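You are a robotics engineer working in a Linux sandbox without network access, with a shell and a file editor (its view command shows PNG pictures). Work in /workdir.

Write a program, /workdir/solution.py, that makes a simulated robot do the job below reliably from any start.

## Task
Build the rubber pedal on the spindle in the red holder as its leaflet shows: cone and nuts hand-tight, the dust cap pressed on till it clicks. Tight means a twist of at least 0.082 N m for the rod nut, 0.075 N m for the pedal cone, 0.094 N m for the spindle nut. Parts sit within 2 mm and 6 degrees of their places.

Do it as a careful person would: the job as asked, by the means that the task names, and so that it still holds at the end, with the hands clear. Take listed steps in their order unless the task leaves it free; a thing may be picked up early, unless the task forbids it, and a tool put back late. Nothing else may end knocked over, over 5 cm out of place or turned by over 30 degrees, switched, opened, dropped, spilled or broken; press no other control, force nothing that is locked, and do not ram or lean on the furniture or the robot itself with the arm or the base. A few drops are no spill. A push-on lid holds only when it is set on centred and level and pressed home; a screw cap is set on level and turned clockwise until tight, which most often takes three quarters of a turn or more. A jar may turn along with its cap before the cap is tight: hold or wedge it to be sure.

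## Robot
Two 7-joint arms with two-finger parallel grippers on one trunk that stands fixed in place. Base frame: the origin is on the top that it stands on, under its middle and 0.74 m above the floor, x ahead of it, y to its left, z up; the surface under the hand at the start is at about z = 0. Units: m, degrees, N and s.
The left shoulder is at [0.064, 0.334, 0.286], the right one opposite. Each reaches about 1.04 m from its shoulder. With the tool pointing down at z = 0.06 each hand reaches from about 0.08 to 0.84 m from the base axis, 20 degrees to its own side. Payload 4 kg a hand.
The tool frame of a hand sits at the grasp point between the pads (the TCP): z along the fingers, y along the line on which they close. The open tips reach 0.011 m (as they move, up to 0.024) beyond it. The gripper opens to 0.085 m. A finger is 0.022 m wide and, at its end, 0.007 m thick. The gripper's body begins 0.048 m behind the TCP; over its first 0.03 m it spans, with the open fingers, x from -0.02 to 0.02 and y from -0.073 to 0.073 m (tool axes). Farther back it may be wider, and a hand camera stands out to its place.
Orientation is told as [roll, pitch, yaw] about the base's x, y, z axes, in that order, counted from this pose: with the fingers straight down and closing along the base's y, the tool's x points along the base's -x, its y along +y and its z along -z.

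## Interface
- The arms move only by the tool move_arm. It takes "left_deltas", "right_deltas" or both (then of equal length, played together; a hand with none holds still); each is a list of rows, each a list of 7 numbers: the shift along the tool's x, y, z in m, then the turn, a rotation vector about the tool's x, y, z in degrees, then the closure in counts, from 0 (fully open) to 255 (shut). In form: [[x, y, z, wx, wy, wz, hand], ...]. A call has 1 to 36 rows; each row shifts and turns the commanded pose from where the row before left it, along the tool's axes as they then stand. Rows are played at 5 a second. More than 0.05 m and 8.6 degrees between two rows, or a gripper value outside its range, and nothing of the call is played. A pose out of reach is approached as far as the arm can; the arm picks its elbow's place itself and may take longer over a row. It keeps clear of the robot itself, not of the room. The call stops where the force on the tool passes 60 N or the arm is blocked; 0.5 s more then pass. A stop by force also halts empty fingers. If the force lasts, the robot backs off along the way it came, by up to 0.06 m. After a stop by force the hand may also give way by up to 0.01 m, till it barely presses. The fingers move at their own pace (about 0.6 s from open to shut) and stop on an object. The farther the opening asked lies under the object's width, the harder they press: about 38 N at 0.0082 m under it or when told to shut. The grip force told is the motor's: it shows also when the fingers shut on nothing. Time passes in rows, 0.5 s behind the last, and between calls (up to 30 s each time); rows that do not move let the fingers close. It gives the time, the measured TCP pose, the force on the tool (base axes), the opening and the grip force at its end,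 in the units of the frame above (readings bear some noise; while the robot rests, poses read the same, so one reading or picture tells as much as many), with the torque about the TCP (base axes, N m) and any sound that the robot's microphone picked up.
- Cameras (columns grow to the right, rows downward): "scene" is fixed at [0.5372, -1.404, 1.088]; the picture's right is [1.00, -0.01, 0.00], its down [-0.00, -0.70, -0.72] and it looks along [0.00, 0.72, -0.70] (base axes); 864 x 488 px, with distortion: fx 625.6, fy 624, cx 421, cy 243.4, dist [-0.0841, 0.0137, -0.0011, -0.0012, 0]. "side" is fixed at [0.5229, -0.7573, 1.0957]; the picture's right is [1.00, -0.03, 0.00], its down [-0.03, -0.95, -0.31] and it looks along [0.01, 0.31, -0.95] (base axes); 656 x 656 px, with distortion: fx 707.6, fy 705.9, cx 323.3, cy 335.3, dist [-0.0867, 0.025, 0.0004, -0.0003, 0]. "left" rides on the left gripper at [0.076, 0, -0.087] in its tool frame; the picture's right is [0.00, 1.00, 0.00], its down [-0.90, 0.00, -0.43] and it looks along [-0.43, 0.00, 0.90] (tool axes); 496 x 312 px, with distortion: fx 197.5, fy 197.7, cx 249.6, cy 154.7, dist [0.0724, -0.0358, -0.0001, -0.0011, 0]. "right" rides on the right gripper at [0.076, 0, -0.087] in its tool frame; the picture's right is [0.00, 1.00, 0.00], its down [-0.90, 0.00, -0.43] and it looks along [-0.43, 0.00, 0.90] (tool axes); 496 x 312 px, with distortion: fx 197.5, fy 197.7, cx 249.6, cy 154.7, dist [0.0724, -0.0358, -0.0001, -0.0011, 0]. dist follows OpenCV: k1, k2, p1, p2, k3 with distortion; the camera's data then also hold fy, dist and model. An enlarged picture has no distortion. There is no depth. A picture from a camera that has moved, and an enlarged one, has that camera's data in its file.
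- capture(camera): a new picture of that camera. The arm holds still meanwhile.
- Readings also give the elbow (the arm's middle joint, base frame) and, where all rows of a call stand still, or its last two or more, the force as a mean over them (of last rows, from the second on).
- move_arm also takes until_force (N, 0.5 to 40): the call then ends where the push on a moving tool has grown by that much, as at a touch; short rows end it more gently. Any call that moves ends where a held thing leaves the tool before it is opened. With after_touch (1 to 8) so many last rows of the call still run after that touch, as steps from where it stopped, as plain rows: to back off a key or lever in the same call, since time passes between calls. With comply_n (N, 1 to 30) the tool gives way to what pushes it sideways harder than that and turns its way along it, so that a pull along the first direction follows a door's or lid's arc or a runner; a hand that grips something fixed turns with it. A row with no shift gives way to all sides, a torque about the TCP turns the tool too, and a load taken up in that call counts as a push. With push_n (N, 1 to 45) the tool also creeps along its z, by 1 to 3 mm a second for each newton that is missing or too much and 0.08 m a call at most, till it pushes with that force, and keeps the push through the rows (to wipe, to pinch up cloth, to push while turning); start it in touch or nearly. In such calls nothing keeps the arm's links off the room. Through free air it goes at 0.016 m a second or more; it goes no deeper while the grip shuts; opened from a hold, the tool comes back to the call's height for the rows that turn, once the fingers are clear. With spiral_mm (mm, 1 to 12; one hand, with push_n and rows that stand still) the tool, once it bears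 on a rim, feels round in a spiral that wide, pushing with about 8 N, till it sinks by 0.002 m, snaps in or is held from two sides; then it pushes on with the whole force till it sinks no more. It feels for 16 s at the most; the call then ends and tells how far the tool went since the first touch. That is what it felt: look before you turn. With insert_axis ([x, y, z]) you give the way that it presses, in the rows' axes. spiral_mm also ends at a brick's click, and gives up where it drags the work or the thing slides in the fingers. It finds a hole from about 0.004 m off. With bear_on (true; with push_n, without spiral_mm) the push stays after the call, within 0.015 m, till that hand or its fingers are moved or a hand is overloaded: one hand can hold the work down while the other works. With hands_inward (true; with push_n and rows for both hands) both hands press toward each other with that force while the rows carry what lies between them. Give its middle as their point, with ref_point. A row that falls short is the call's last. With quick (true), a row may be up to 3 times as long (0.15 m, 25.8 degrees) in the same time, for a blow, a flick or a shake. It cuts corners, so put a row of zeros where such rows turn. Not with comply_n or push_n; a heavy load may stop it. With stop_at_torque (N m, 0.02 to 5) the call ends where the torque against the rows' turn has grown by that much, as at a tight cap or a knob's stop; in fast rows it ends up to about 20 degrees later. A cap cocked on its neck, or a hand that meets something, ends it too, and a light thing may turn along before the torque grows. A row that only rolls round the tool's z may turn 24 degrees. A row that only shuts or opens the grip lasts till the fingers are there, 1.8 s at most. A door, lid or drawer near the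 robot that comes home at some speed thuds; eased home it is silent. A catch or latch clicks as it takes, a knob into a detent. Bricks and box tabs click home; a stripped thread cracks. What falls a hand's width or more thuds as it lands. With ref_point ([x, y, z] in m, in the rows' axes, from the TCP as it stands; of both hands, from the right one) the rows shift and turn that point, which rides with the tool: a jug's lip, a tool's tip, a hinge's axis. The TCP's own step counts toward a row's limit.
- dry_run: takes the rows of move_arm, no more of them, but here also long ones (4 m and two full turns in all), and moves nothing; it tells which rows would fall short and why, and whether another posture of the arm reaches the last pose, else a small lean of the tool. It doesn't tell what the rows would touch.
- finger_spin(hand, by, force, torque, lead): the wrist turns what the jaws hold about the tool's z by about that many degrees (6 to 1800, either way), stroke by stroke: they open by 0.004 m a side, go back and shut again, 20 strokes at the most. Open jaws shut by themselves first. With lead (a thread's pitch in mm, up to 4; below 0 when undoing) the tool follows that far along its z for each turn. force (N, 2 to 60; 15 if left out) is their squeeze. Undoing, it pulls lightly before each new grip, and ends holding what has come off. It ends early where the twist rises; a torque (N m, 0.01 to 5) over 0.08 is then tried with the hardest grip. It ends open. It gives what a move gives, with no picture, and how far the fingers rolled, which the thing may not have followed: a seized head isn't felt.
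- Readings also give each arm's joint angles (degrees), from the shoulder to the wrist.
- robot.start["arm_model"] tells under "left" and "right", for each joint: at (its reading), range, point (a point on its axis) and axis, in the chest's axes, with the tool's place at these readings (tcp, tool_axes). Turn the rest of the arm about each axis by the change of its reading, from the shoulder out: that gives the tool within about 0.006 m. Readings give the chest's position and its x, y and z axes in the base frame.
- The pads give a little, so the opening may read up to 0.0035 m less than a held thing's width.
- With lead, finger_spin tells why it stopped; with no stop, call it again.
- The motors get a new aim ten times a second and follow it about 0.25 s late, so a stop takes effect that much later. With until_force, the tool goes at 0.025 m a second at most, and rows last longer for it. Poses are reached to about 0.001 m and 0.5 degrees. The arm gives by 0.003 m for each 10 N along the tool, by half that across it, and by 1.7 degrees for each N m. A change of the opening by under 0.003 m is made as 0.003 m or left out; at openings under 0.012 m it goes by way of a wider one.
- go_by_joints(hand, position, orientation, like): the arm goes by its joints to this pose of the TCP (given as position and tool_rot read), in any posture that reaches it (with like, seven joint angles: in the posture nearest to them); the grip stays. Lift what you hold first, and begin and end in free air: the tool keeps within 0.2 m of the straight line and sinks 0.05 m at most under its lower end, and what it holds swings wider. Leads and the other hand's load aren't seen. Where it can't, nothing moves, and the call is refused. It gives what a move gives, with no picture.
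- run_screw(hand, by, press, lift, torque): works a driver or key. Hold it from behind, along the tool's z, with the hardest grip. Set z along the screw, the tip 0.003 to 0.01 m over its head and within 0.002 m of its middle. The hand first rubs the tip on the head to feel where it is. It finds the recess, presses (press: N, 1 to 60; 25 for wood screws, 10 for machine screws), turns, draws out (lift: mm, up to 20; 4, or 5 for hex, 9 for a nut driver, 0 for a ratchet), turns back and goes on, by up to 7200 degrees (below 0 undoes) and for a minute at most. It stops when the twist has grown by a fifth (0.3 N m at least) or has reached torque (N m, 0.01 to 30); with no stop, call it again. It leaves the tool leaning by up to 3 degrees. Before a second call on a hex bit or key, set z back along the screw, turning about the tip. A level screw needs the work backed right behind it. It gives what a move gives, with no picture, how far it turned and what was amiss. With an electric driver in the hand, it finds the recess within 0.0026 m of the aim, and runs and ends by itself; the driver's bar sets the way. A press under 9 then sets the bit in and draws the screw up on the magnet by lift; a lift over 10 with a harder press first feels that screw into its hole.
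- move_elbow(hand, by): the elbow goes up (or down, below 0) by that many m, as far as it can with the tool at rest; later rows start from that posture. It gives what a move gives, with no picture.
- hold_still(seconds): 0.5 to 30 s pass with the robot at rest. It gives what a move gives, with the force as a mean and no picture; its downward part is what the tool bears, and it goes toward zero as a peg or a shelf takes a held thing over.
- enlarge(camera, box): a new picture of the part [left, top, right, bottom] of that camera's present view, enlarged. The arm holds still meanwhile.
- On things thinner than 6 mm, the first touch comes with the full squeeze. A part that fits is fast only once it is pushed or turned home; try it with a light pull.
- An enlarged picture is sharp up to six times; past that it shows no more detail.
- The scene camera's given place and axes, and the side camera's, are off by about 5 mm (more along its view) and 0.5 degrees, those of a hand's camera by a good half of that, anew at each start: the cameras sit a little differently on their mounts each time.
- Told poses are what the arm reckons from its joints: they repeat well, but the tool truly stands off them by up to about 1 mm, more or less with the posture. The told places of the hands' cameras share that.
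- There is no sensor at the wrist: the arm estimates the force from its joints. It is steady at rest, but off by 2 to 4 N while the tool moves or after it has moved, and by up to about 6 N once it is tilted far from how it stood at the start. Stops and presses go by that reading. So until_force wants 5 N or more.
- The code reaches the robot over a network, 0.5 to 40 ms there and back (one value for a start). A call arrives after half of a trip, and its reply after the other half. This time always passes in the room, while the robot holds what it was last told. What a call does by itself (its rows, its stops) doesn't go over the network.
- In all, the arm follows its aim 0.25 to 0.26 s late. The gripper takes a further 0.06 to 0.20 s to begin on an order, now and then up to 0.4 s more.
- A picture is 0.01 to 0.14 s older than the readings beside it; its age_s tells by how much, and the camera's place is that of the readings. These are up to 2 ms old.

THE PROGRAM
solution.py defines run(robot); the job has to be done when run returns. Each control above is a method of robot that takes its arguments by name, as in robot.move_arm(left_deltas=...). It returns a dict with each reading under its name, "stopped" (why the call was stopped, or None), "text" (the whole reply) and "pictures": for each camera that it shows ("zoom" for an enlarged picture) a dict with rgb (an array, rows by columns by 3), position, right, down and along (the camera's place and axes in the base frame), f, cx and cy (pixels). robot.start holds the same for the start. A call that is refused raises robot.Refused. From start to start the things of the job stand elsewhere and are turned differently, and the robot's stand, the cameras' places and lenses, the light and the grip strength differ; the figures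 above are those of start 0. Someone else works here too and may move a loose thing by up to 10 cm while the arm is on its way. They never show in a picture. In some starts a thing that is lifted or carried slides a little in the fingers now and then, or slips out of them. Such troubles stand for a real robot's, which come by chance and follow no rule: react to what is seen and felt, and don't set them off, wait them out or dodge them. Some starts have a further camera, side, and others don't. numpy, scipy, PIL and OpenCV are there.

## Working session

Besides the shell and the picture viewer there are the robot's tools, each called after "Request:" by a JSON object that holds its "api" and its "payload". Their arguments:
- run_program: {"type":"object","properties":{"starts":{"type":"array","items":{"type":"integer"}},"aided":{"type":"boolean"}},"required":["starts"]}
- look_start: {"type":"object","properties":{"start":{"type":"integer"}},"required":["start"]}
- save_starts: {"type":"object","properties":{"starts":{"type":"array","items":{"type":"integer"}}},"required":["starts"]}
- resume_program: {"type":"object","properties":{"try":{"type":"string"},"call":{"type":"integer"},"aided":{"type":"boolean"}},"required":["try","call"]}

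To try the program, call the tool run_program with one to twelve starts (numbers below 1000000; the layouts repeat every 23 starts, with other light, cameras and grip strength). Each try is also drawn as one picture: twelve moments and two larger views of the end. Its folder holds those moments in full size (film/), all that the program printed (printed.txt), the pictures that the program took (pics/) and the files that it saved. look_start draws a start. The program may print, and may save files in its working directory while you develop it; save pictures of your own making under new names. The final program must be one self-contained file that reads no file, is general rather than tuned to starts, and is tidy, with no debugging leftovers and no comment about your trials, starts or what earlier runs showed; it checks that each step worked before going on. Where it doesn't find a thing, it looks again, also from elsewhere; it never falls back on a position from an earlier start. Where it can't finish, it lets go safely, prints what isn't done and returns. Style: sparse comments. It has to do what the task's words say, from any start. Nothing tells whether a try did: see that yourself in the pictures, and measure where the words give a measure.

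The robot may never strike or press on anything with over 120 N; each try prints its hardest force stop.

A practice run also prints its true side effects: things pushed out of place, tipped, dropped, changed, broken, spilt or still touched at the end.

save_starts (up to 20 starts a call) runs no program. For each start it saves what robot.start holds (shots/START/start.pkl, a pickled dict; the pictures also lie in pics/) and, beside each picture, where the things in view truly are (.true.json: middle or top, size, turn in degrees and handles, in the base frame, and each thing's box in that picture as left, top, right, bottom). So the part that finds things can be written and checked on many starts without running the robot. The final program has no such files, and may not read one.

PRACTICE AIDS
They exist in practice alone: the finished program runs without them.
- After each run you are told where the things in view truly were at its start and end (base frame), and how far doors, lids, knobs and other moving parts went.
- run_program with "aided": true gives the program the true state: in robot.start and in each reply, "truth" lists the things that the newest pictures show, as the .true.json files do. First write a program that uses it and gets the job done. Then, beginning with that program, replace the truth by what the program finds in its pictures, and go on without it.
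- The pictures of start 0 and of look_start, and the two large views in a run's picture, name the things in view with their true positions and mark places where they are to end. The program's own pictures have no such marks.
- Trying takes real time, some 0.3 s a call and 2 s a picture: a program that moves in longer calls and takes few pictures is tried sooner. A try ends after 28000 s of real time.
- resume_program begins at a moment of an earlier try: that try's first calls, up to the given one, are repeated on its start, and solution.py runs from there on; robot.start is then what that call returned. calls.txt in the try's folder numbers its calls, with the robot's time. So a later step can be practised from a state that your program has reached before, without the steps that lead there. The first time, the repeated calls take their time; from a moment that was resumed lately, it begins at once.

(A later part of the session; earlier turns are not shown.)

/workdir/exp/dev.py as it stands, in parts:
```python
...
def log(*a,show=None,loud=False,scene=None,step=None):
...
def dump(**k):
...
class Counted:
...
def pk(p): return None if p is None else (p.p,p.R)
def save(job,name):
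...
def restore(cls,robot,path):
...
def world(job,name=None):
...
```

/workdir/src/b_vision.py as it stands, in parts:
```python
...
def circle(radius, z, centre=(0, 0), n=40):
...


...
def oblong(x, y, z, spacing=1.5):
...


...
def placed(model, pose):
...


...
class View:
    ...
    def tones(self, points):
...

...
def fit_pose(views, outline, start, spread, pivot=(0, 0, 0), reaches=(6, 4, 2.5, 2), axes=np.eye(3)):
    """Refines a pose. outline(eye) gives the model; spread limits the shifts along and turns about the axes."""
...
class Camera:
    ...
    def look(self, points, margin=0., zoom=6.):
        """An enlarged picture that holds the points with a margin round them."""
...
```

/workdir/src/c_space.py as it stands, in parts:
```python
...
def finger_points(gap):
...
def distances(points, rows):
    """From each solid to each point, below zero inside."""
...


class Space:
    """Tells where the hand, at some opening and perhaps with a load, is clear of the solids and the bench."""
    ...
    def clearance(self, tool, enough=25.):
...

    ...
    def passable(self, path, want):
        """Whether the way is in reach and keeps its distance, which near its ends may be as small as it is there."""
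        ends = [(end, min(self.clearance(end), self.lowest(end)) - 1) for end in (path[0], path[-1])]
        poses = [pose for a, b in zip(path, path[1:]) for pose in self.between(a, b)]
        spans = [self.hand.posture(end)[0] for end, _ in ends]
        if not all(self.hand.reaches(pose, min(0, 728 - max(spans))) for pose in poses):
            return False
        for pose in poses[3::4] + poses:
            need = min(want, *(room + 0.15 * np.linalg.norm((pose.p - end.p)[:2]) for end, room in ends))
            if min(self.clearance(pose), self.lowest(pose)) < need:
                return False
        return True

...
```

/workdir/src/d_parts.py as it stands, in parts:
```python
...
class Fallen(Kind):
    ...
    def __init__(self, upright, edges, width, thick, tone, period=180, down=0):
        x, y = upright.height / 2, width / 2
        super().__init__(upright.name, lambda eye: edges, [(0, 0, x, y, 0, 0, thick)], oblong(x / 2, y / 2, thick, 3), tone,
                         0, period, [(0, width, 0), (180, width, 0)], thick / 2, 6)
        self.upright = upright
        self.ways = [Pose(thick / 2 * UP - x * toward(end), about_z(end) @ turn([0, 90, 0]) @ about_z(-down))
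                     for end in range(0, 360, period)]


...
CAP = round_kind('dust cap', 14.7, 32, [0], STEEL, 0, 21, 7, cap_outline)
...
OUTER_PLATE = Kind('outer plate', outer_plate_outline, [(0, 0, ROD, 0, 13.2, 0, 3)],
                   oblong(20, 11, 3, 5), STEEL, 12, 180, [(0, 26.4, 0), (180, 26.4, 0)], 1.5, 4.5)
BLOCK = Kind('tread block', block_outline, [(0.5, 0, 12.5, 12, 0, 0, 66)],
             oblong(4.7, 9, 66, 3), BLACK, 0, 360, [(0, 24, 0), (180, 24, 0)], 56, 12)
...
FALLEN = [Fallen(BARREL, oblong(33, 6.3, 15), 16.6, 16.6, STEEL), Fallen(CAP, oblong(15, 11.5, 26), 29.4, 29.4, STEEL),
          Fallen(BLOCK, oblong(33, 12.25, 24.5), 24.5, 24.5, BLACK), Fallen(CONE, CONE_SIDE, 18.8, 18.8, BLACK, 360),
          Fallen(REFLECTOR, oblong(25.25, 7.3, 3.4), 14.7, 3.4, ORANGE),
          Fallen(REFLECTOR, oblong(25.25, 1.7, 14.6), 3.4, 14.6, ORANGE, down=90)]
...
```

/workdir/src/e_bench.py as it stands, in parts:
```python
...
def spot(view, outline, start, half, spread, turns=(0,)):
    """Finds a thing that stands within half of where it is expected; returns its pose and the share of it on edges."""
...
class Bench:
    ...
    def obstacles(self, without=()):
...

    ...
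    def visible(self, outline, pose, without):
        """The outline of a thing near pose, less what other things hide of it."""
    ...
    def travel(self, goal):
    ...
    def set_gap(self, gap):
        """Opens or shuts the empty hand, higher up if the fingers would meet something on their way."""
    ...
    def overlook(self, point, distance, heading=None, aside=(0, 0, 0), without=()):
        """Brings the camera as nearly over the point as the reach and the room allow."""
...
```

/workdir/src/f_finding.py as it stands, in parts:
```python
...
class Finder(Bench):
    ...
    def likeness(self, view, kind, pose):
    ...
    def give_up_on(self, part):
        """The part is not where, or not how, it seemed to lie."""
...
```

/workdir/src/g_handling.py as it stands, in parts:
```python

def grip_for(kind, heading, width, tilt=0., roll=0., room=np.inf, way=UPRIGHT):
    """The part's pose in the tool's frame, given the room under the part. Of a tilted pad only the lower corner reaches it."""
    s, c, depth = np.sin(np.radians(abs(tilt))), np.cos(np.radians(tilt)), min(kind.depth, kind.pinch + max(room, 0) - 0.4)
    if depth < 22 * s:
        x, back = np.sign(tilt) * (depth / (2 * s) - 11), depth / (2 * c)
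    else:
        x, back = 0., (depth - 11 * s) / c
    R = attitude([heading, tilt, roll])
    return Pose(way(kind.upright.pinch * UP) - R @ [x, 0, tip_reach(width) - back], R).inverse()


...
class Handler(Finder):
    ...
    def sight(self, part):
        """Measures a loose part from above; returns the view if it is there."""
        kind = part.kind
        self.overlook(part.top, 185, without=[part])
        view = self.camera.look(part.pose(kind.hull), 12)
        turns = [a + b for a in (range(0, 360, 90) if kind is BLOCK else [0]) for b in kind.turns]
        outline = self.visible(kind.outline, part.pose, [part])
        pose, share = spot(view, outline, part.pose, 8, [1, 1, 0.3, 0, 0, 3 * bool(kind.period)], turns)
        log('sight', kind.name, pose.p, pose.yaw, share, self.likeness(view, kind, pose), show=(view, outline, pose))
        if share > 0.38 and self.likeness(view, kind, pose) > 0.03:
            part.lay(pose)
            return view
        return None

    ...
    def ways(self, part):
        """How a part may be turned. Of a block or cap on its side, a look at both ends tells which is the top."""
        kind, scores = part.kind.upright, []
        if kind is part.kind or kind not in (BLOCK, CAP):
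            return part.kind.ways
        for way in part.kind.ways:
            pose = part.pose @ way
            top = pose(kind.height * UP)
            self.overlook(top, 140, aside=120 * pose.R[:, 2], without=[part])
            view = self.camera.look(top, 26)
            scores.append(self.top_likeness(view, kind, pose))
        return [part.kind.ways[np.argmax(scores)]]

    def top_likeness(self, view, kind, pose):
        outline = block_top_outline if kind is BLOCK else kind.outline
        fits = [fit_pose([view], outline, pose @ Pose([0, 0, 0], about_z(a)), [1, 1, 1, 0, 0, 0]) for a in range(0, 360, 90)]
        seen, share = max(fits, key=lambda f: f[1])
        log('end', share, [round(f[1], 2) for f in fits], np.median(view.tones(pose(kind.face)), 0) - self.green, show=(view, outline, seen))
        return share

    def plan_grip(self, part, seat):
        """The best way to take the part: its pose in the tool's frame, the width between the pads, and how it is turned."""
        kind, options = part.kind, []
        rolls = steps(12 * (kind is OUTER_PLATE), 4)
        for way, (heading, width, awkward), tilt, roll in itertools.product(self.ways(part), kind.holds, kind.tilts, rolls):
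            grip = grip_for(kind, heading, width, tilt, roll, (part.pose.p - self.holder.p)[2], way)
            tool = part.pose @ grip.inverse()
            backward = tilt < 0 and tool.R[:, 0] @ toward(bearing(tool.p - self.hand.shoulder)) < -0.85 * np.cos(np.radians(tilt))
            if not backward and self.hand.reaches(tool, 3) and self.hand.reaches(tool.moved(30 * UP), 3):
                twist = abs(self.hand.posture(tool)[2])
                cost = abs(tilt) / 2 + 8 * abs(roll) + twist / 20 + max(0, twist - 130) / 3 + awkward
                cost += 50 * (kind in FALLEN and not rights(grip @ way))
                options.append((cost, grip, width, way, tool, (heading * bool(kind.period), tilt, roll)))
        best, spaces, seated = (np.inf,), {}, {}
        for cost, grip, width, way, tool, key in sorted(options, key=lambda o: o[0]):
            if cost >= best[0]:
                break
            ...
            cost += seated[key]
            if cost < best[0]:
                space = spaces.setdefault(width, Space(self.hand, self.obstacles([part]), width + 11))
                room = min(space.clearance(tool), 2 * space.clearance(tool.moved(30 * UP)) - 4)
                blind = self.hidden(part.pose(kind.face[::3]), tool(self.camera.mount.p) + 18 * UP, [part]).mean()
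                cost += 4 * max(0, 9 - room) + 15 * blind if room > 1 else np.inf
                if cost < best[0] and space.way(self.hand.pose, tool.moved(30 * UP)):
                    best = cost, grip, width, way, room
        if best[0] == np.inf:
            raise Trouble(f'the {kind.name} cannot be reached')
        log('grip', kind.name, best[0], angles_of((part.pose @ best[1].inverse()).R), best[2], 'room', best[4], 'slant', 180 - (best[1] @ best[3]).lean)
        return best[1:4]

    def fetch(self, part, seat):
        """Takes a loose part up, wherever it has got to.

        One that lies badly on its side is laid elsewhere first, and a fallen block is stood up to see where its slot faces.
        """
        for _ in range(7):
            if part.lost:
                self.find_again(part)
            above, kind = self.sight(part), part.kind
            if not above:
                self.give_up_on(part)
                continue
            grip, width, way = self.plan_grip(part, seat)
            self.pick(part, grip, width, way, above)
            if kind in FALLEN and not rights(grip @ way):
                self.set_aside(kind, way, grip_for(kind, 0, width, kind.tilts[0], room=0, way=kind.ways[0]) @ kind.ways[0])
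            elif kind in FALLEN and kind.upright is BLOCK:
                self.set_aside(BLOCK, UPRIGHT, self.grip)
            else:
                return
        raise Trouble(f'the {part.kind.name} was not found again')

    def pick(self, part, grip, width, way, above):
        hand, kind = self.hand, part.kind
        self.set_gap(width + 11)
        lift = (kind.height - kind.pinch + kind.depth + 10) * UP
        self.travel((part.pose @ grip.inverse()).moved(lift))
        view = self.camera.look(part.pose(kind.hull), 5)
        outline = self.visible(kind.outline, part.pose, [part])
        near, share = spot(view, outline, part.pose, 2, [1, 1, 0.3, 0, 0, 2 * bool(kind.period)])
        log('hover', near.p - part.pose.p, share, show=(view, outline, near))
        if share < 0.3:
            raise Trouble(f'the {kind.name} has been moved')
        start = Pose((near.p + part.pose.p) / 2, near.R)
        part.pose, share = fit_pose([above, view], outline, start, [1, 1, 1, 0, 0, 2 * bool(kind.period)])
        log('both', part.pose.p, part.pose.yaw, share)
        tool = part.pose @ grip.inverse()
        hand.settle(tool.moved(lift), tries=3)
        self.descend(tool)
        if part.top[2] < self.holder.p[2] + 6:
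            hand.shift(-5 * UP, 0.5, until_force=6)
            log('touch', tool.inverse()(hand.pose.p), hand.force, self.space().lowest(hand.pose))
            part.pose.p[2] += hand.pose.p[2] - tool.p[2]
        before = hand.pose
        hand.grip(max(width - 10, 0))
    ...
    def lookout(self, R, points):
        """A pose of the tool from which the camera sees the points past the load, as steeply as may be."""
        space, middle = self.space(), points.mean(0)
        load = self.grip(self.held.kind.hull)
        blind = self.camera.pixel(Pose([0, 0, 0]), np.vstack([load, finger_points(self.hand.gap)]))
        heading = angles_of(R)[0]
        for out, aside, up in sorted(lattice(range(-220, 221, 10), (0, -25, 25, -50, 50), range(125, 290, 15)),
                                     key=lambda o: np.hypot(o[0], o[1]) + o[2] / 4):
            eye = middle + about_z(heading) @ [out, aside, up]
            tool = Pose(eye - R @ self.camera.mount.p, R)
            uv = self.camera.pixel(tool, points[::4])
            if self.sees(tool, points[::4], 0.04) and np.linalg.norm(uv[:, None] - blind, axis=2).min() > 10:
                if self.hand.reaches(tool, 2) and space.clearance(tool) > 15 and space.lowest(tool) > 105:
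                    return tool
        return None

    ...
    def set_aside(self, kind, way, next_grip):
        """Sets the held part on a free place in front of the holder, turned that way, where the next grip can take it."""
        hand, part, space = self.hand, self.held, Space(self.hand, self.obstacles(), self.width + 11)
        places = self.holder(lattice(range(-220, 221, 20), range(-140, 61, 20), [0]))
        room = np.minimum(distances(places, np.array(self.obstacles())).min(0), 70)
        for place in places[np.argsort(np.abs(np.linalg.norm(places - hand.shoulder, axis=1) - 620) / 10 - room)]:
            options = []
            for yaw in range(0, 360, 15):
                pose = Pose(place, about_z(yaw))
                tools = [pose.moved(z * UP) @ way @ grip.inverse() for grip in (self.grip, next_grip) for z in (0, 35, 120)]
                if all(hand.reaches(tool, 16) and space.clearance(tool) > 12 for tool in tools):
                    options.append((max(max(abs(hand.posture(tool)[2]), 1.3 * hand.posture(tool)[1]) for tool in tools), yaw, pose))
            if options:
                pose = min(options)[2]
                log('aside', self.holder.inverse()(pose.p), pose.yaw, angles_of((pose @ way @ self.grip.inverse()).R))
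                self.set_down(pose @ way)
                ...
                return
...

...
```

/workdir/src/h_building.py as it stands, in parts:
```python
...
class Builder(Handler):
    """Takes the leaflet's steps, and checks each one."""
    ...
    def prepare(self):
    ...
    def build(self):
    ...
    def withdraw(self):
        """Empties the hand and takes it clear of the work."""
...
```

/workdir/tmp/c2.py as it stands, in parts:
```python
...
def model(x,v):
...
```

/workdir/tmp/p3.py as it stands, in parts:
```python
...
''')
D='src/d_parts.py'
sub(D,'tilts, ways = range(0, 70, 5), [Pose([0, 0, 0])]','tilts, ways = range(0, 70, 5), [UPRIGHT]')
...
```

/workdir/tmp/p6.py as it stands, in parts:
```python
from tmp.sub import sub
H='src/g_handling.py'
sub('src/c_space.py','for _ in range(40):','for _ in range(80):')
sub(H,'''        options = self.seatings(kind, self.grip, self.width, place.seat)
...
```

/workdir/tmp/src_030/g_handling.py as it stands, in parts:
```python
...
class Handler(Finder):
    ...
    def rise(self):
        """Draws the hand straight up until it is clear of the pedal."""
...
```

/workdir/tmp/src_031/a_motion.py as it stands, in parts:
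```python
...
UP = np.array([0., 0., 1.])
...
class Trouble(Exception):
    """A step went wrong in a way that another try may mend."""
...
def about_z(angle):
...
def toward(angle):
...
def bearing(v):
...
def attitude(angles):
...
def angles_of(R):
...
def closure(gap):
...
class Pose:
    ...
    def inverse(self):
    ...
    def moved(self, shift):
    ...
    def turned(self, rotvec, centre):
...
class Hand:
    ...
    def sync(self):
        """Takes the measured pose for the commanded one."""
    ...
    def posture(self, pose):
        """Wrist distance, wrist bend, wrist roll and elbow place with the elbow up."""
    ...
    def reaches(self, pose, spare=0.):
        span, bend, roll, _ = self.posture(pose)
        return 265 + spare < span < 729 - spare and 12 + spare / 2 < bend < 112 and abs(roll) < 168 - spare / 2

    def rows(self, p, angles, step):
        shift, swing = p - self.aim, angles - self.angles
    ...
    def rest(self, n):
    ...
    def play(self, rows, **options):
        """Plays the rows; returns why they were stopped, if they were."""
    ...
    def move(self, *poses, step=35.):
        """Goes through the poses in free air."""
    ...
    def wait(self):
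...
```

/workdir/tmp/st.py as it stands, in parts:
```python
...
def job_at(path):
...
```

```bash
cd /workdir && cp -r src tmp/src_032 && cat > tmp/p1.py <<'EOF'
from tmp.sub import sub
sub('src/a_motion.py', """        span, bend, roll, _ = self.posture(pose)
        return 265 + spare < span < 729 - spare and 12 + spare / 2 < bend < 112 and abs(roll) < 168 - spare / 2
""", """        span, bend, roll, _ = self.posture(pose)
        backward = pose.R[2, 0] < 0 and pose.R[:, 2] @ toward(bearing(pose.p - self.shoulder)) > 0.45
        return 265 + spare < span < 729 - spare and 12 + spare / 2 < bend < 112 and abs(roll) < 168 - spare / 2 and not backward
""")
sub('src/g_handling.py', """            backward = tilt < 0 and tool.R[:, 0] @ toward(bearing(tool.p - self.hand.shoulder)) < -0.85 * np.cos(np.radians(tilt))
            if not backward and self.hand.reaches""", """            if self.hand.reaches""")
sub('src/c_space.py', """        spans = [self.hand.posture(end)[0] for end, _ in ends]
        if not all(self.hand.reaches(pose, min(0, 728 - max(spans))) for pose in poses):
            return False
""", """        spare = min(0, *(728 - self.hand.posture(end)[0] for end, _ in ends))
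        within = [self.hand.reaches(pose, spare) for pose in [path[0], *poses]]
        if not within[-1] or within != sorted(within):
            return False
""")
EOF
./py tmp/p1.py; ls runs | tail -5; ls runs/032_start2; grep -n "" runs/032_start2/log.txt | grep -n "DROP\|TROUBLE\|GAVE" | cut -c1-150; cat tmp/t56.py; cat tmp/t51.py
```

```text
031_start3
031_start5
032_start10
032_start14
032_start2
calls.txt
extra.pkl
film
film.png
log.txt
pics
printed.txt
snap_3_193.png
snap_3_231.png
snap_3_283.png
snap_4_338.png
snap_4_458.png
snap_4_661.png
snap_4_813.png
snap_5_914.png
snap_6_1039.png
snap_6_987.png
snap_7_1116.png
snap_8_1202.png
snap_8_1231.png
snap_8_1237.png
snap_8_1243.png
snap_8_1249.png
snap_8_1255.png
solution.py
state_0.pkl
state_1.pkl
state_2.pkl
state_3.pkl
state_4.pkl
state_5.pkl
state_6.pkl
state_7.pkl
state_8.pkl
state_end.pkl
views.pkl
97:97:[193] DROP barrel [-127.86  -55.55    0.  ] 1.89
98:98:[193] TROUBLE 3 induced drop
109:109:[231] TROUBLE 3 the barrel has slipped out
123:123:[283] TROUBLE 3 the barrel has been moved
155:155:[338] DROP tread block [160.37 -42.69   0.  ] 69.01
156:156:[338] TROUBLE 4 induced drop
209:209:[458] TROUBLE 4 the tread block has been moved
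284:284:[661] TROUBLE 4 the tread block was not found again
370:370:[813] TROUBLE 4 the tread block was not found again
424:424:[914] DROP tread block [-220.54  -28.47    0.  ] 67.01
425:425:[914] TROUBLE 5 induced drop
458:458:[987] DROP reflector [142.32 -76.16   0.  ] 24.31
459:459:[987] TROUBLE 6 induced drop
483:483:[1039] TROUBLE 6 the reflector has slipped out
521:521:[1116] DROP reflector [-166.35  -49.97    0.  ] 24.69
522:522:[1116] TROUBLE 7 induced drop
563:563:[1202] TROUBLE 8 a move was stopped: stopped in row 9 (right hand): the held thing left the tool; the commanded pose is now the
567:567:[1231] TROUBLE 8 the outer plate cannot be reached
569:569:[1237] TROUBLE 8 the outer plate cannot be reached
571:571:[1243] TROUBLE 8 the outer plate cannot be reached
573:573:[1249] TROUBLE 8 the outer plate cannot be reached
575:575:[1255] TROUBLE 8 the outer plate cannot be reached
576:576:[1256] GAVE UP 8 the outer plate cannot be reached
from tmp.st import *
j=job_at('032_start2/state_end.pkl'); part=[p for p in j.parts if p.kind is OUTER_PLATE][0]; pl=j.steps()[8][1]()
print(j.holder.inverse()(part.pose.p),part.pose.yaw)
for h in (0,180):
  for tilt in (0,10,20,30):
    g=grip_for(OUTER_PLATE,h,26.4,tilt,0,0); T=part.pose@g.inverse(); sp=Space(j.hand,j.obstacles([part]),37.4)
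    rows=sp.rows; d=distances(T(sp.cloud),rows).min(1); print(h,tilt,j.hand.reaches(T),round(sp.clearance(T),1),j.holder.inverse()(rows[d.argmin(),:3]).round(),rows[d.argmin(),12:],[(round(c),a) for c,_,a in j.seatings(OUTER_PLATE,g,26.4,pl.seat)])
# offline: plans for random lying poses
from tmp.st import *
import sys,random
from multiprocessing import Pool
FALLEN=G['FALLEN']
STEP={0:[3],1:[16],2:[4,5],3:[13],4:[6,7],5:[6,7]}
def WAY(j,a,b):
    if not j.space().way(a,b): raise Trouble(f'no way {a.p.round()} {j.hand.unwound(a).round()} -> {b.p.round()} {j.hand.unwound(b).round()}')
def one(arg):
    fi,seed=arg; rng=random.Random(seed*7+fi); L=[]
    G['log']=lambda *a,**k:L.append(a)
    s=rng.choice([12,13,16,17,18,19,6]); st=rng.choice(STEP[fi]); j=job_at(f'030_start{s}/state_{st}.pkl'); sh=FALLEN[fi]
    kind,place,*_=j.steps()[st]; pl=place()
    part=min((p for p in j.parts if p.kind is kind and not p.fitted),key=lambda p:np.linalg.norm(p.pose.p-j.hand.shoulder))
    home=part.pose.p; part.lost=True; rows=np.array(j.obstacles())
    for _ in range(500):
        u=rng.random(); p=(home*u+(1-u)*(j.holder.p-[90,0,0]))*[1,1,0]+[rng.gauss(0,35),rng.gauss(0,35),j.holder.p[2]]; pose=Pose(p,about_z(rng.uniform(0,360)))
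        if distances(pose(sh.hull),rows).min()>1: break
    part.kind=sh; part.lay(pose); free=distances(pose(sh.hull),rows).min()
    def tr(T): j.hand.pose=T
    j.travel=tr; j.hand.gap=85
    try: j.overlook(part.top,185,without=[part])
    except Trouble as e: return f'!!! {e} {p}'
    j.ways=lambda part:part.kind.ways[:1] if kind in (BLOCK,CAP) else part.kind.ways
    t=time.time(); out=f'{kind.name}{sh.height:.0f} st{st} r{np.linalg.norm((p-j.hand.shoulder)[:2]):.0f} yaw{wrap(pose.yaw-bearing(p-j.hand.shoulder)):.0f} free{free:.0f} '
    try:
        g,w,way=j.plan_grip(part,pl.seat); a=L[-1]; out+=f'c{a[2]:.0f} {a[3].round()} room {a[6]:.1f} slant {a[8]:.0f} '
        tool=pose@g.inverse(); j.hand.gap=w+11; WAY(j,j.hand.pose,tool.moved(25*UP))
        part.kind=kind; j.held,j.grip,j.width=part,g@way,w; j.hand.gap=w; tool=tool.moved(14*UP)
        def sd(q):
            T=(q@j.grip.inverse()).moved(35*UP); WAY(j,tool,T); L.append(T)
        j.set_down=sd
        if not rights(g@way):
            j.set_aside(sh,way,grip_for(sh,0,w,-40,room=0,way=sh.ways[0])@sh.ways[0]); out+=f'RELAY {L[-2][1:]} '; T=L[-1]; j.held=None; j.hand.pose=T; j.overlook(part.top,185,without=[part])
            j.ways=lambda part:[way] if kind in (BLOCK,CAP) else part.kind.ways
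            g,w,way=j.plan_grip(part,pl.seat); out+=f'then {rights(g@way)}'; j.hand.gap=w+11; WAY(j,j.hand.pose,(part.pose@g.inverse()).moved(25*UP))
        elif kind is BLOCK:
            j.set_aside(BLOCK,UPRIGHT,j.grip); out+=f'stand {L[-2][1:]}'
        else:
            _,part.seat,above=j.seatings(kind,j.grip,w,pl.seat)[0]; R=(part.seat@j.grip.inverse()).R; out+=f'seat {angles_of(R).round()} above {above} '
            lo=j.lookout(R,pl.guide(pl.outline(300*UP)[:,:3])); out+=f'eye {(lo(j.camera.mount.p)-pl.guide(pl.outline(300*UP)[:,:3]).mean(0)).round()}'
            WAY(j,tool,lo); WAY(j,lo,j.tool_at(pl.entry+6+0.3*kind.height))
    except Trouble as e: out='!!! '+out+str(e)
    return out+f' {time.time()-t:.0f}s'
if __name__=='__main__':
    n=int(sys.argv[2])
    with Pool(os.cpu_count()) as P: R=P.map(one,[(fi,s) for fi in eval(sys.argv[1]) for s in range(n)],1)
    print(*(R if len(sys.argv)<4 else [r for r in R if r[0]=='!']),sep='\n'); print(sum(r[0]=='!' for r in R),'of',len(R))
```

```bash
cd /workdir && sed -n 556,576p runs/032_start2/log.txt | cut -c1-200; ./py tmp/t56.py; sed -n 97,135p runs/032_start2/log.txt | cut -c1-170;  sed -n 196,215p runs/032_start2/log.txt | cut -c1-170; sed -n 470,490p runs/032_start2/log.txt | cut -c1-170
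```

```text
[1195] at [ 0.36 -0.06  0.19]
[1196] gap 26.40 27.60 [-0.1 -0.2  3.3]
[1197] held [0.41 0.18 0.41] [ 0.86 -0.03 -0.85] 0.89 26.40 | true [ 0.28 -0.   -1.12] tilt 0 dyaw -0.5 #287
[1199] held [ 0.09 -0.06 -0.04] [ 0.05  0.1  -0.02] 0.93 26.40 | true [-0.05  0.26 -0.63] tilt 0 dyaw -0.6 #288
[1199] seat [-46.34  44.96   4.05] 0
[1201] target [-0.1   0.57 -0.03] -1.11 0.65 #289
[1202] STOPPED move_arm stopped in row 9 (right hand): the held thing left the tool; the commanded pose is now the measured one
[1202] TROUBLE 8 a move was stopped: stopped in row 9 (right hand): the held thing left the tool; the commanded pose is now the
[1203]   WORLD outer plate [ 663. -127.    3.] holder [-131.9  139.     3.4] yaw -44.00 tilt 175
[1228] found outer plate Kind 3 [ 663.45 -127.79   -0.39] 135.95 0.90
[1231] sight outer plate [ 663.09 -127.32   -0.22] 135.87 1.00 0.99 #293
[1231] TROUBLE 8 the outer plate cannot be reached
[1237] sight outer plate [ 663.16 -127.15   -0.07] 135.86 0.99 0.99 #294
[1237] TROUBLE 8 the outer plate cannot be reached
[1243] sight outer plate [ 663.11 -127.27   -0.01] 135.85 1.00 0.98 #295
[1243] TROUBLE 8 the outer plate cannot be reached
[1249] sight outer plate [ 663.2  -127.28    0.11] 135.86 0.98 0.99 #296
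[1249] TROUBLE 8 the outer plate cannot be reached
[1255] sight outer plate [ 663.06 -127.3     0.16] 135.86 0.98 0.99 #297
[1255] TROUBLE 8 the outer plate cannot be reached
[1256] GAVE UP 8 the outer plate cannot be reached
[-131.69  138.82    0.54] 135.85714299244023
0 0 True -4.0 [ -7. 230. 130.] [211.   4. 150.   0.] [(3, 0), (13, 0)]
0 10 True -4.1 [ -7. 232.   4.] [211.    72.     4.44   0.  ] [(4, 0), (17, 0)]
0 20 True -4.4 [ -7. 244.  25.] [211.   60.   25.2   0. ] [(5, 0), (25, 0)]
0 30 True -5.0 [ -7. 244.  25.] [211.   60.   25.2   0. ] [(6, 0)]
180 0 True -4.0 [ -7. 230. 130.] [211.   4. 150.   0.] [(3, 0), (13, 0)]
180 10 True -4.1 [ -7. 232.   4.] [211.    72.     4.44   0.  ] [(4, 0), (17, 0)]
180 20 True -4.2 [ -7. 232.   4.] [211.    72.     4.44   0.  ] [(5, 0), (25, 0)]
180 30 True -4.4 [ -7. 232.   4.] [211.    72.     4.44   0.  ] [(6, 0)]
[193] DROP barrel [-127.86  -55.55    0.  ] 1.89
[193] TROUBLE 3 induced drop
[194]   WORLD pedal barrel [ 491. -257.    9.] holder [-161.7  -74.5    9.4] yaw -105.00 tilt 90
[219] found barrel Fallen 16.60 [ 491.8  -257.75   -0.38] 165.33 0.79
[221] sight barrel [ 490.93 -257.91   -0.38] 165.12 0.54 0.75 #59
[221] grip barrel 51.19 [-14.88   0.     0.  ] 16.60 room 20.80 slant 90.00
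[224] hover [-0.6   0.11 -0.01] 0.54 #60
[224] both [ 490.86 -257.94   -0.02] 165.73 0.51
[228] at [ 0.77 -0.    0.22]
[229] gap 16.80 24.80 [-0.7  0.   2.2]
[230] held [0.11 0.13 0.  ] [-0.   -0.18  0.31] 0.85 16.80 | true [-0.02  0.27  0.14] tilt 90 dyaw 0.1 #61
[231] STOPPED move_arm stopped in row 6 (right hand): the held thing left the tool; the commanded pose is now the measured one
[231] TROUBLE 3 the barrel has slipped out
[257] found barrel Fallen 16.60 [ 490.88 -256.92   -0.38] 165.52 0.80
[259] sight barrel [ 490.22 -256.87   -0.39] 165.80 0.54 0.78 #65
[259] grip barrel 51.17 [-14.2  -0.   -0. ] 16.60 room 21.38 slant 90.00
[262] hover [-0.59  1.13  0.  ] 0.56 #66
[262] both [ 490.43 -255.94   -0.28] 165.18 0.42
[266] at [-0.17 -0.39 -0.84]
[267] gap 16.80 26.40 [-0.2  0.5  1.9]
[268] held [-0.35  0.03  0.  ] [-0.   -0.06  0.03] 0.83 16.80 | true [-0.28 -0.55 -1.39] tilt 90 dyaw -0.3 #67
[270] held [-0.02  0.01  0.02] [-0.   -0.02  0.02] 0.83 16.80 | true [-0.72 -0.65 -0.94] tilt 90 dyaw 0.5 #68
[270] aside [ 120. -120.    0.] 60.00 [-120.13   -0.12   -0.1 ]
[280] sight barrel [ 658.42 -488.35   -0.43] 61.17 0.52 0.95 #69
[280] grip barrel 20.45 [-118.83  -35.      0.  ] 16.60 room 25.00 slant 55.00
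[283] hover [ 1.91  1.33 -0.02] 0.29 #70
[283] TROUBLE 3 the barrel has been moved
[284]   WORLD pedal barrel [ 659. -489.    8.] holder [ 121.1 -119.9    8.4] yaw 150.00 tilt 90
[289] sight barrel [ 659.49 -489.25   -0.44] 61.63 0.56 0.99 #71
[289] grip barrel 20.46 [-118.37  -35.      0.  ] 16.60 room 25.00 slant 55.00
[292] hover [2.05 2.17 0.07] 0.42 #72
[292] both [ 660.67 -488.04    0.12] 59.94 0.48
[296] at [-1.17 -0.31  0.39]
[297] gap 16.80 27.20 [1.1 0.1 1.2]
[298] held [0.24 0.   0.34] [-0.39 -0.01 -0.58] 0.71 16.80 | true [-0.63  0.67 -0.8 ] tilt 90 dyaw -0.5 #73
[300] held [ 0.02 -0.   -0.05] [-0.19 -0.07 -0.27] 0.82 16.80 | true [-0.2  -0.25 -0.33] tilt 90 dyaw -0.2 #74
[300] seat [43.62 54.97  1.59] 0
[303] target [-0.46 -0.22  0.01] 0.00 0.63 #75
[305] held [-0.28  0.1  -0.2 ] [0.02 0.22 0.03] 0.79 16.80 | true [ 1.17 -0.43  0.77] tilt 178 dyaw 0.3 #76
[434] grip tread block 51.52 [14.91  0.   -0.  ] 24.50 room 25.00 slant 90.00
[437] hover [ 0.03 -1.29 -0.01] 0.52 #108
[437] both [ 659.24 -488.57    0.22] -165.03 0.52
[438] at [ 0.48 -0.71  0.89]
[439] gap 24.00 28.40 [-2.3  0.6  1.3]
[440] held [0.27 0.14 0.  ] [-0.02 -0.01 -0.14] 0.21 24.00 | true [-0.62 -0.31  0.11] tilt 90 dyaw 173.5 #109
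[442] held [-0.01 -0.    0.02] [-0.01 -0.03 -0.  ] 0.17 24.00 | true [-0.25 -0.32  0.16] tilt 90 dyaw 172.8 #110
[442] aside [ 120. -120.    0.] -165.00 [15.09  0.34 -0.07]
[451] sight tread block [ 658.77 -487.55   -0.4 ] -164.91 0.48 0.63 #111
[453] end 0.69 [0.32, 0.51, 0.69, 0.25] [-0.99  0.21  0.08] #112
[455] end 0.44 [0.44, 0.22, 0.44, 0.42] [-1.35  0.2   0.08] #113
[455] grip tread block 51.53 [15.09  0.   -0.  ] 24.50 room 25.00 slant 90.00
[458] hover [-1.69 -1.12  0.  ] 0.00 #114
[458] TROUBLE 4 the tread block has been moved
[459]   WORLD tread block [ 710. -457.   13.] holder [134.6 -61.2  13.4] yaw 55.00 tilt 90
[464] sight tread block [ 664.38 -494.6    -0.4 ] -170.24 0.05 0.11 #115
[536] found tread block Fallen 24.50 [ 708.85 -458.03   -0.38] 16.17 0.62
[538] sight tread block [ 709.45 -456.56   -0.4 ] 16.38 0.48 0.75 #126
[540] end 0.58 [0.47, 0.47, 0.45, 0.58] [-1.35  0.22  0.08] #127
[542] end 0.60 [0.25, 0.43, 0.6, 0.26] [-0.99  0.2   0.08] #128
[1022] held [-0.74  0.18 -0.  ] [-0.01 -0.05  0.03] 0.89 14.90 | true [-1.    0.17 -1.02] tilt 90 dyaw -50.7 #250
[1024] held [-0.11 -0.03 -0.08] [-0.01  0.17 -0.09] 0.92 14.90 | true [-0.84  0.25 -0.57] tilt 90 dyaw 19.1 #251
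[1024] aside [ 120. -120.    0.] 60.00 [-119.8    -0.02    0.02]
[1031] sight reflector [ 659.66 -488.34   -0.4 ] 59.97 0.98 0.97 #252
[1031] grip reflector 20.48 [-120.03  -35.      0.  ] 14.70 room 25.00 slant 55.00
[1034] hover [-1.3  -1.64  0.05] 0.92 #253
[1034] both [ 659.15 -488.65   -0.58] 59.99 0.65
[1035] at [-0.73 -0.44 -0.36]
[1036] STOPPED move_arm stopped in row 10 (right hand): the force on the tool changed by as much as was asked; the commanded pose now lies on the row's line, as far along
[1036] touch [ 0.1  -0.54  0.52] [2.1 1.7 1.8] -0.29
[1037] gap 14.90 25.20 [2.1 1.4 2.3]
[1038] held [-0.21  0.37 -0.3 ] [ 0.    0.15 -0.27] 0.61 14.90 | true [-0.84 -0.45 -0.66] tilt 90 dyaw 7.9 #254
[1039] STOPPED move_arm stopped in row 6 (right hand): the held thing left the tool; the commanded pose is now the measured one
[1039] TROUBLE 6 the reflector has slipped out
[1040]   WORLD pedal reflector [ 658. -490.    2.] holder [ 121.1 -121.3    2.4] yaw -120.00 tilt 90
[1065] found reflector Fallen 3.40 [ 658.52 -490.14   -0.38] 60.11 0.94
[1067] sight reflector [ 658.67 -489.62   -0.35] 60.47 0.86 0.97 #258
[1067] grip reflector 20.47 [-119.53  -35.      0.  ] 14.70 room 25.00 slant 55.00
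[1070] hover [-1.38 -1.43 -0.02] 1.00 #259
[1070] both [ 658.   -489.78   -0.57] 60.52 0.58
[1072] at [-0.01 -0.04 -0.04]
```

View /workdir/runs/032_start2/snap_8_1231.png

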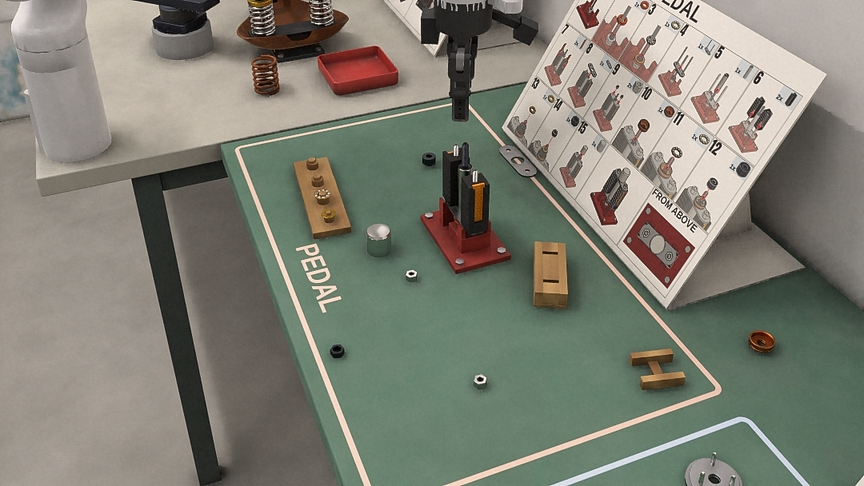

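```bash
cd /workdir && for f in runs/02[5-9]_*/log.txt runs/03*/log.txt; do grep -B3 -A2 "held thing left" $f | grep -v TROUBLE | cut -c1-140 | sed "s|^|$(echo $f | cut -d/ -f2) |" ; done | grep -E "STOPPED|WORLD|seat|target" | head -80; nproc; free -g | head -2
```

```text
026_start1 [255] seat [-44.61   0.13   0.24] 0
026_start1 [256] STOPPED move_arm stopped in row 13 (right hand): the held thing left the tool; the commanded pose is now the measured one
026_start1 [257]   WORLD tread block [ 558. -133.   33.] holder [-201.6   59.7   32.9] yaw 178.00 tilt 0
026_start5 [160] seat [45.2   0.39 -0.05] 0
026_start5 [161] STOPPED move_arm stopped in row 4 (right hand): the held thing left the tool; the commanded pose is now the measured one
026_start6 [161] seat [45.    0.17 -0.27] 0
026_start6 [162] STOPPED move_arm stopped in row 4 (right hand): the held thing left the tool; the commanded pose is now the measured one
026_start6 [163]   WORLD inner plate [ 668. -290.   44.] holder [-63.1  78.2  44.5] yaw -15.00 tilt 0
026_start6 [289] seat [-44.95  -0.19   0.21] 0
026_start6 [290] STOPPED move_arm stopped in row 17 (right hand): the held thing left the tool; the commanded pose is now the measured one
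026_start6 [291]   WORLD tread block [ 593. -346.   33.] holder [-76.5 -14.4  33.5] yaw 115.00 tilt 0
026_start7 [484] seat [-14.92   0.07  -0.05] 0
026_start7 [485] STOPPED move_arm stopped in row 8 (right hand): the held thing left the tool; the commanded pose is now the measured one
026_start7 [486]   WORLD inner plate [ 656. -320.   89.] holder [ 0.2 -2.4 89.8] yaw -8.00 tilt 3
026_start7 [486]   WORLD pedal barrel [ 658. -318.   86.] holder [ 0.2  0.4 86.8] yaw 3.00 tilt 1
030_start10 [434] STOPPED move_arm stopped in row 10 (right hand): the held thing left the tool; the commanded pose is now the measured one
030_start10 [435]   WORLD inner plate [ 663. -325.  161.] holder [  8.8  -1.6 160.8] yaw -45.00 tilt 13
030_start10 [435]   WORLD pedal barrel [ 662. -322.  159.] holder [  6.   -0.2 158.8] yaw 150.00 tilt 12
030_start15 [376] seat [-15.42   0.09   0.13] 0
030_start15 [378] target [ 0.39  0.43 -0.01] 0.00 0.66 #113
030_start15 [379] STOPPED move_arm stopped in row 4 (right hand): the held thing left the tool; the commanded pose is now the measured one
030_start15 [380]   WORLD rod nut [ 584. -415.    9.] holder [ -32.4 -120.5   10. ] yaw -141.00 tilt 2
030_start18 [92] seat [-45.17  24.75   0.2 ] 0
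030_start18 [93] STOPPED move_arm stopped in row 30 (right hand): the held thing left the tool; the commanded pose is now the measured one
030_start18 [94]   WORLD dust seal [ 750. -284.   13.] holder [39.7 89.4 14.5] yaw -147.00 tilt 86
030_start19 [249] seat [135.04   5.4   -0.47] 0
030_start19 [250] STOPPED move_arm stopped in row 8 (right hand): the held thing left the tool; the commanded pose is now the measured one
030_start5 [629] seat [-0.08 -0.52 -0.38] 0
030_start5 [630] STOPPED move_arm stopped in row 10 (right hand): the held thing left the tool; the commanded pose is now the measured one
030_start5 [631]   WORLD brass washer [ 531. -243.    1.] holder [-142.6  -37.8    1.2] yaw -68.00 tilt 0
031_start11 [248] STOPPED move_arm stopped in row 35 (right hand): the held thing left the tool; the commanded pose is now the measured one
031_start3 [130] STOPPED move_arm stopped in row 11 (right hand): the held thing left the tool; the commanded pose is now the measured one
031_start3 [214] STOPPED move_arm stopped in row 3 (right hand): the held thing left the tool; the commanded pose is now the measured one
031_start3 [320] STOPPED move_arm stopped in row 32 (right hand): the held thing left the tool; the commanded pose is now the measured one
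031_start5 [216] STOPPED move_arm stopped in row 19 (right hand): the held thing left the tool; the commanded pose is now the measured one
032_start2 [231] STOPPED move_arm stopped in row 6 (right hand): the held thing left the tool; the commanded pose is now the measured one
032_start2 [1039] STOPPED move_arm stopped in row 6 (right hand): the held thing left the tool; the commanded pose is now the measured one
032_start2 [1040]   WORLD pedal reflector [ 658. -490.    2.] holder [ 121.1 -121.3    2.4] yaw -120.00 tilt 90
032_start2 [1199] seat [-46.34  44.96   4.05] 0
032_start2 [1201] target [-0.1   0.57 -0.03] -1.11 0.65 #289
032_start2 [1202] STOPPED move_arm stopped in row 9 (right hand): the held thing left the tool; the commanded pose is now the measured one
032_start2 [1203]   WORLD outer plate [ 663. -127.    3.] holder [-131.9  139.     3.4] yaw -44.00 tilt 175
2
               total        used        free      shared  buff/cache   available
Mem:               3           0           3           0           0           3
```

```bash
cd /workdir && cat > tmp/p2.py <<'EOF'
from tmp.sub import sub
G='src/g_handling.py'
sub(G, """        hand, kind = self.hand, part.kind
        self.set_gap(width + 11)
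        lift = (kind.height - kind.pinch + kind.depth + 10) * UP
        self.travel((part.pose @ grip.inverse()).moved(lift))
        view = self.camera.look(part.pose(kind.hull), 5)
        outline = self.visible(kind.outline, part.pose, [part])
        near, share = spot(view, outline, part.pose, 2, [1, 1, 0.3, 0, 0, 2 * bool(kind.period)])
        log('hover', near.p - part.pose.p, share, show=(view, outline, near))
        if share < 0.3:
            raise Trouble(f'the {kind.name} has been moved')
        start = Pose((near.p + part.pose.p) / 2, near.R)
        part.pose, share = fit_pose([above, view], outline, start, [1, 1, 1, 0, 0, 2 * bool(kind.period)])
        log('both', part.pose.p, part.pose.yaw, share)
""", """        hand, kind, turning = self.hand, part.kind, 2 * bool(part.kind.period)
        self.set_gap(width + 11)
        lift = (kind.height - kind.pinch + kind.depth + 10) * UP
        self.travel((part.pose @ grip.inverse()).moved(lift))
        view = self.camera.look(part.pose(kind.hull), 5)
        outline = self.visible(lambda eye: placed(kind.upright.outline(way.inverse()(eye)), way), part.pose, [part])
        near, share = spot(view, outline, part.pose, 2 + (kind in FALLEN), [1, 1, 0.3, 0, 0, turning])
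        log('hover', near.p - part.pose.p, share, show=(view, outline, near))
        if share < (0.15 if kind in FALLEN else 0.3):
            raise Trouble(f'the {kind.name} has been moved')
        start = Pose((near.p + part.pose.p) / 2, near.R)
        part.pose, share = fit_pose([above, view], outline, start, [1, 1, 1, 0, 0, turning])
        log('both', part.pose.p, part.pose.yaw, share)
""")
sub('src/d_parts.py', "0, period, [(0, width, 0), (180, width, 0)], thick / 2, 6)", "0, period, [(0, width, 0), (180, width, 0)], thick / 2, 8)")
sub(G, """        kind, scores = part.kind.upright, []
        if kind is part.kind or kind not in (BLOCK, CAP):
            return part.kind.ways
        for way in part.kind.ways:
            pose = part.pose @ way
            top = pose(kind.height * UP)
            self.overlook(top, 140, aside=120 * pose.R[:, 2], without=[part])
            view = self.camera.look(top, 26)
            scores.append(self.top_likeness(view, kind, pose))
        return [part.kind.ways[np.argmax(scores)]]

    def top_likeness(self, view, kind, pose):
        outline = block_top_outline if kind is BLOCK else kind.outline
        fits = [fit_pose([view], outline, pose @ Pose([0, 0, 0], about_z(a)), [1, 1, 1, 0, 0, 0]) for a in range(0, 360, 90)]
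        seen, share = max(fits, key=lambda f: f[1])
        log('end', share, [round(f[1], 2) for f in fits], np.median(view.tones(pose(kind.face)), 0) - self.green, show=(view, outline, seen))
        return share
""", """        kind, found = part.kind.upright, []
        if kind is part.kind or kind not in (BLOCK, CAP):
            return part.kind.ways
        for way in part.kind.ways:
            pose = part.pose @ way
            top = pose(kind.height * UP)
            try:
                self.overlook(top, 140, aside=120 * pose.R[:, 2], without=[part])
            except Trouble:
                found.append((0., way))
                continue
            view = self.camera.look(top, 26)
            for rolled in [way @ Pose([0, 0, 0], about_z(a)) for a in range(0, 360, 90 if kind is BLOCK else 360)]:
                found.append((self.top_likeness(view, kind, part.pose @ rolled), rolled))
        return [max(found, key=lambda f: f[0])[1]]

    def top_likeness(self, view, kind, pose):
        \"\"\"Above zero where the end shows the notch of a block's slot, or the shut end of a cap.\"\"\"
        if kind is BLOCK:
            notch, face = (np.median(view.tones(pose(model[:, :3])), 0) for model in (oblong(1.5, 4, 66) + [9.5, 0, 0, 0, 0, 0], circle(5, 66)))
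            log('end', np.linalg.norm(notch - face), show=(view, block_top_outline, pose))
            return np.linalg.norm(notch - face) - 0.2
        seen, share = fit_pose([view], kind.outline, pose, [1, 1, 1, 0, 0, 0])
        log('end', share, np.median(view.tones(pose(circle(8, 31)[:, :3])), 0) - self.green, show=(view, kind.outline, seen))
        return share - 0.4
""")
sub(G, """        if best[0] == np.inf:
            raise Trouble(f'the {kind.name} cannot be reached')
        log(""", """        if best[0] == np.inf:
            return None
        log(""")
sub(G, """            grip, width, way = self.plan_grip(part, seat)
            self.pick(part, grip, width, way, above)
""", """            plan = self.plan_grip(part, seat)
            if not plan:
                self.drag_clear(part)
                continue
            grip, width, way = plan
            self.pick(part, grip, width, way, above)
""")
sub(G, """    def pick(self, part, grip, width, way, above):
""", """    def drag_clear(self, part):
        \"\"\"Drags a low part that the fingers cannot get round toward more room, with the shut fingertips on its face.\"\"\"
        hand, kind, rows, options = self.hand, part.kind, np.array(self.obstacles([part])), []
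        space, hull, face = Space(hand, rows, 0), part.pose(kind.hull), part.pose(kind.face[0, 2] * UP)
        ahead, tight = bearing(face - hand.shoulder), min(distances(hull, rows).min(), 3)
        for shift in [far * toward(a) for far in (25, 50) for a in range(0, 360, 20)]:
            rooms = [distances(hull + s * shift, rows).min() for s in (0.1, 0.3, 0.5, 0.75, 1)]
            if kind.height < 30 and min(rooms) > tight - 0.3 and self.holder.inverse()(face + shift)[1] > FRONT:
                cost = max(0, np.linalg.norm(face + shift - hand.shoulder) - 650) / 4 - min(rooms[-1], 50)
                options += [(cost + tilt / 4 + abs(side) / 30, shift, attitude([ahead + side, tilt, 0]))
                            for side in steps(150, 15) for tilt in (0, 15, 30, 45)]
        for _, shift, R in sorted(options, key=lambda o: o[0]):
            tip = finger_points(0) @ R.T
            tool = Pose(face - tip[tip[:, 2] < tip[:, 2].min() + 0.5].mean(0), R)
            poses = [tool.moved(by) for by in (0 * UP, 15 * UP, shift / 2, shift)]
            if all(hand.reaches(pose, 3) and space.clearance(pose) > 2 for pose in poses) and space.way(hand.pose, poses[1]):
                break
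        else:
            self.give_up_on(part)
            raise Trouble(f'the {kind.name} cannot be reached')
        log('drag', self.holder.R.T @ shift, angles_of(R))
        self.set_gap(0)
        self.travel(poses[1])
        hand.shift(-19 * UP, 1, until_force=6)
        log('drag touch', hand.pose.p - tool.p, hand.force)
        hand.shift(shift - 1.5 * UP, 2, until_force=15)
        log('dragged', hand.pose.p - tool.p - shift, hand.force)
        part.pose = part.pose.moved((hand.pose.p - tool.p) * [1, 1, 0])
        self.rise()

    def pick(self, part, grip, width, way, above):
""")
sub(G, "range(-140, 61, 20)", "range(FRONT, 61, 20)")
sub(G, "if share > 0.38 and self.likeness(view, kind, pose) > 0.03:", "if share > 0.38 and self.likeness(view, kind, pose) > (0.15 if kind in FALLEN else 0.05):")
sub(G, """def grip_for(""", """FRONT = -140


def grip_for(""")
sub(G, '"""The best way to take the part: its pose in the tool\'s frame, the width between the pads, and how it is turned."""', '"""The best way, if any, to take the part: its pose in the tool\'s frame, the width between the pads, and how it is turned."""')
EOF
./py tmp/p2.py; cat > exp/rdrop.py <<'EOF'
RESUME=None; UNTIL=17; DROPS=None; RATE=0.45
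def run(robot):
    import traceback,random
    rng=random.Random(int(1e5*robot.start['right_position'][0])+SEED)
    robot=Counted(robot); job=restore(Builder,robot,RESUME) if RESUME else Builder(robot)
    first=rng.choice([0,0,8,11])
    drops=set(DROPS) if DROPS is not None else {i for i in range(first,17) if rng.random()<(RATE if first==0 else 0.75)}|{13,16}
    log('DROPS',sorted(drops))
    bring=job.bring; hand=job.hand; play=hand.play; move=hand.move; st=dict(skip=None,armed=False)
    def bringing(place):
        if job.done in drops: drops.remove(job.done); st['skip']=int(rng.random()<0.25)
        try: return bring(place)
        finally: st['skip']=None
    def moving(*a,**k):
        if st['skip'] is not None:
            st['armed']=st['skip']==0; st['skip']-=1
        return move(*a,**k)
    def playing(rows,**o):
        if not st['armed']: return play(rows,**o)
        st['armed']=False; i=rng.randrange(1,len(rows)); c=closure(job.width+14)
        rows=(rows+hand.rest(3))[:i+3]; rows=rows[:i]+[r[:6]+[c] for r in rows[i:]]
        play(rows); hand.sync(); log('DROP',job.held.kind.name,job.holder.inverse()((hand.pose@job.grip).p),'travel',-st['skip'])
        hand.wait(); play(hand.rest(1)); raise Trouble('induced drop')
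    job.bring=bringing; hand.move=moving; hand.play=playing
    try:
        try:
            if not RESUME: LABEL[0]='pano'; job.prepare(); log('cal',job.camera.correction.p,job.holder.p,job.holder.yaw)
            every=job.steps; job.steps=lambda:every()[:UNTIL]
            job.build(); print('ALL DONE')
        except (Trouble,robot.Refused) as e: log('GAVE UP',job.done,e,loud=True)
        job.withdraw(); world(job); save(job,'end')
    except Exception as e: log('CRASH',traceback.format_exc()); print('CRASH',repr(e)[:100])
    finally: dump(truth=robot.truth,holder=pk(job.holder))
SEED=1
EOF
cat tmp/sv.py; cat > tmp/t57.py <<'EOF'
from tmp.st import *
j=job_at('032_start2/state_end.pkl'); part=[p for p in j.parts if p.kind is OUTER_PLATE][0]; pl=j.steps()[8][1]()
def tr(T): j.hand.pose=T
j.travel=tr; j.hand.gap=85; j.overlook(part.top,185,without=[part])
t=time.time(); print(j.plan_grip(part,pl.seat),time.time()-t)
def stop(g): raise KeyError
j.set_gap=stop
try: j.drag_clear(part)
except KeyError: pass
print(time.time()-t)
EOF
./dv.sh rdrop; OMP_NUM_THREADS=1 ./py tmp/t57.py; grep -h "sight" runs/030_*/log.txt | awk '{print $(NF-1), $2,$3}' | sort -n | head
```

```text
from exp.off import *
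import json,time,glob
G={'log':lambda *a,**k:None}; exec(source(*[f.split('/')[-1][:-3] for f in sorted(glob.glob('/workdir/src/*.py'))]),G); globals().update(G)
TRUE={'dust seal':SEAL,'pedal ball race':RACE,'inner plate':INNER_PLATE,'pedal barrel':BARREL,'tread block':BLOCK,'pedal reflector':REFLECTOR,'outer plate':OUTER_PLATE,'race cup':CUP,'brass washer':WASHER,'rod nut':ROD_NUT,'pedal cone':CONE,'spindle nut':SPINDLE_NUT}
STARTS=[1,2,3,4,5,6,8,11,15,18]
def data(s,run='022'):
    V=[v for v in views(G,f'{run}_start{s}') if v.label=='pano']; H=Pose(*extra(f'{run}_start{s}')['holder'])
    T=[Part(TRUE[t['name']],Pose([1000*t['centre'][0],1000*t['centre'][1],TRUE[t['name']].rest],about_z(t['yaw']))) for t in json.load(open(f'shots/{s%23}/pics/000_scene.true.json'))['things']]
    return V,H,T
None 1.1247711181640625
drag [ 12.92 -48.3    0.  ] [-25.95  -0.     0.  ]
1.2746994495391846
0.00 sight rod
0.01 sight rod
0.05 sight rod
0.07 sight rod
0.09 sight rod
0.09 sight rod
0.09 sight rod
0.10 sight rod
0.11 sight rod
0.11 sight rod
```

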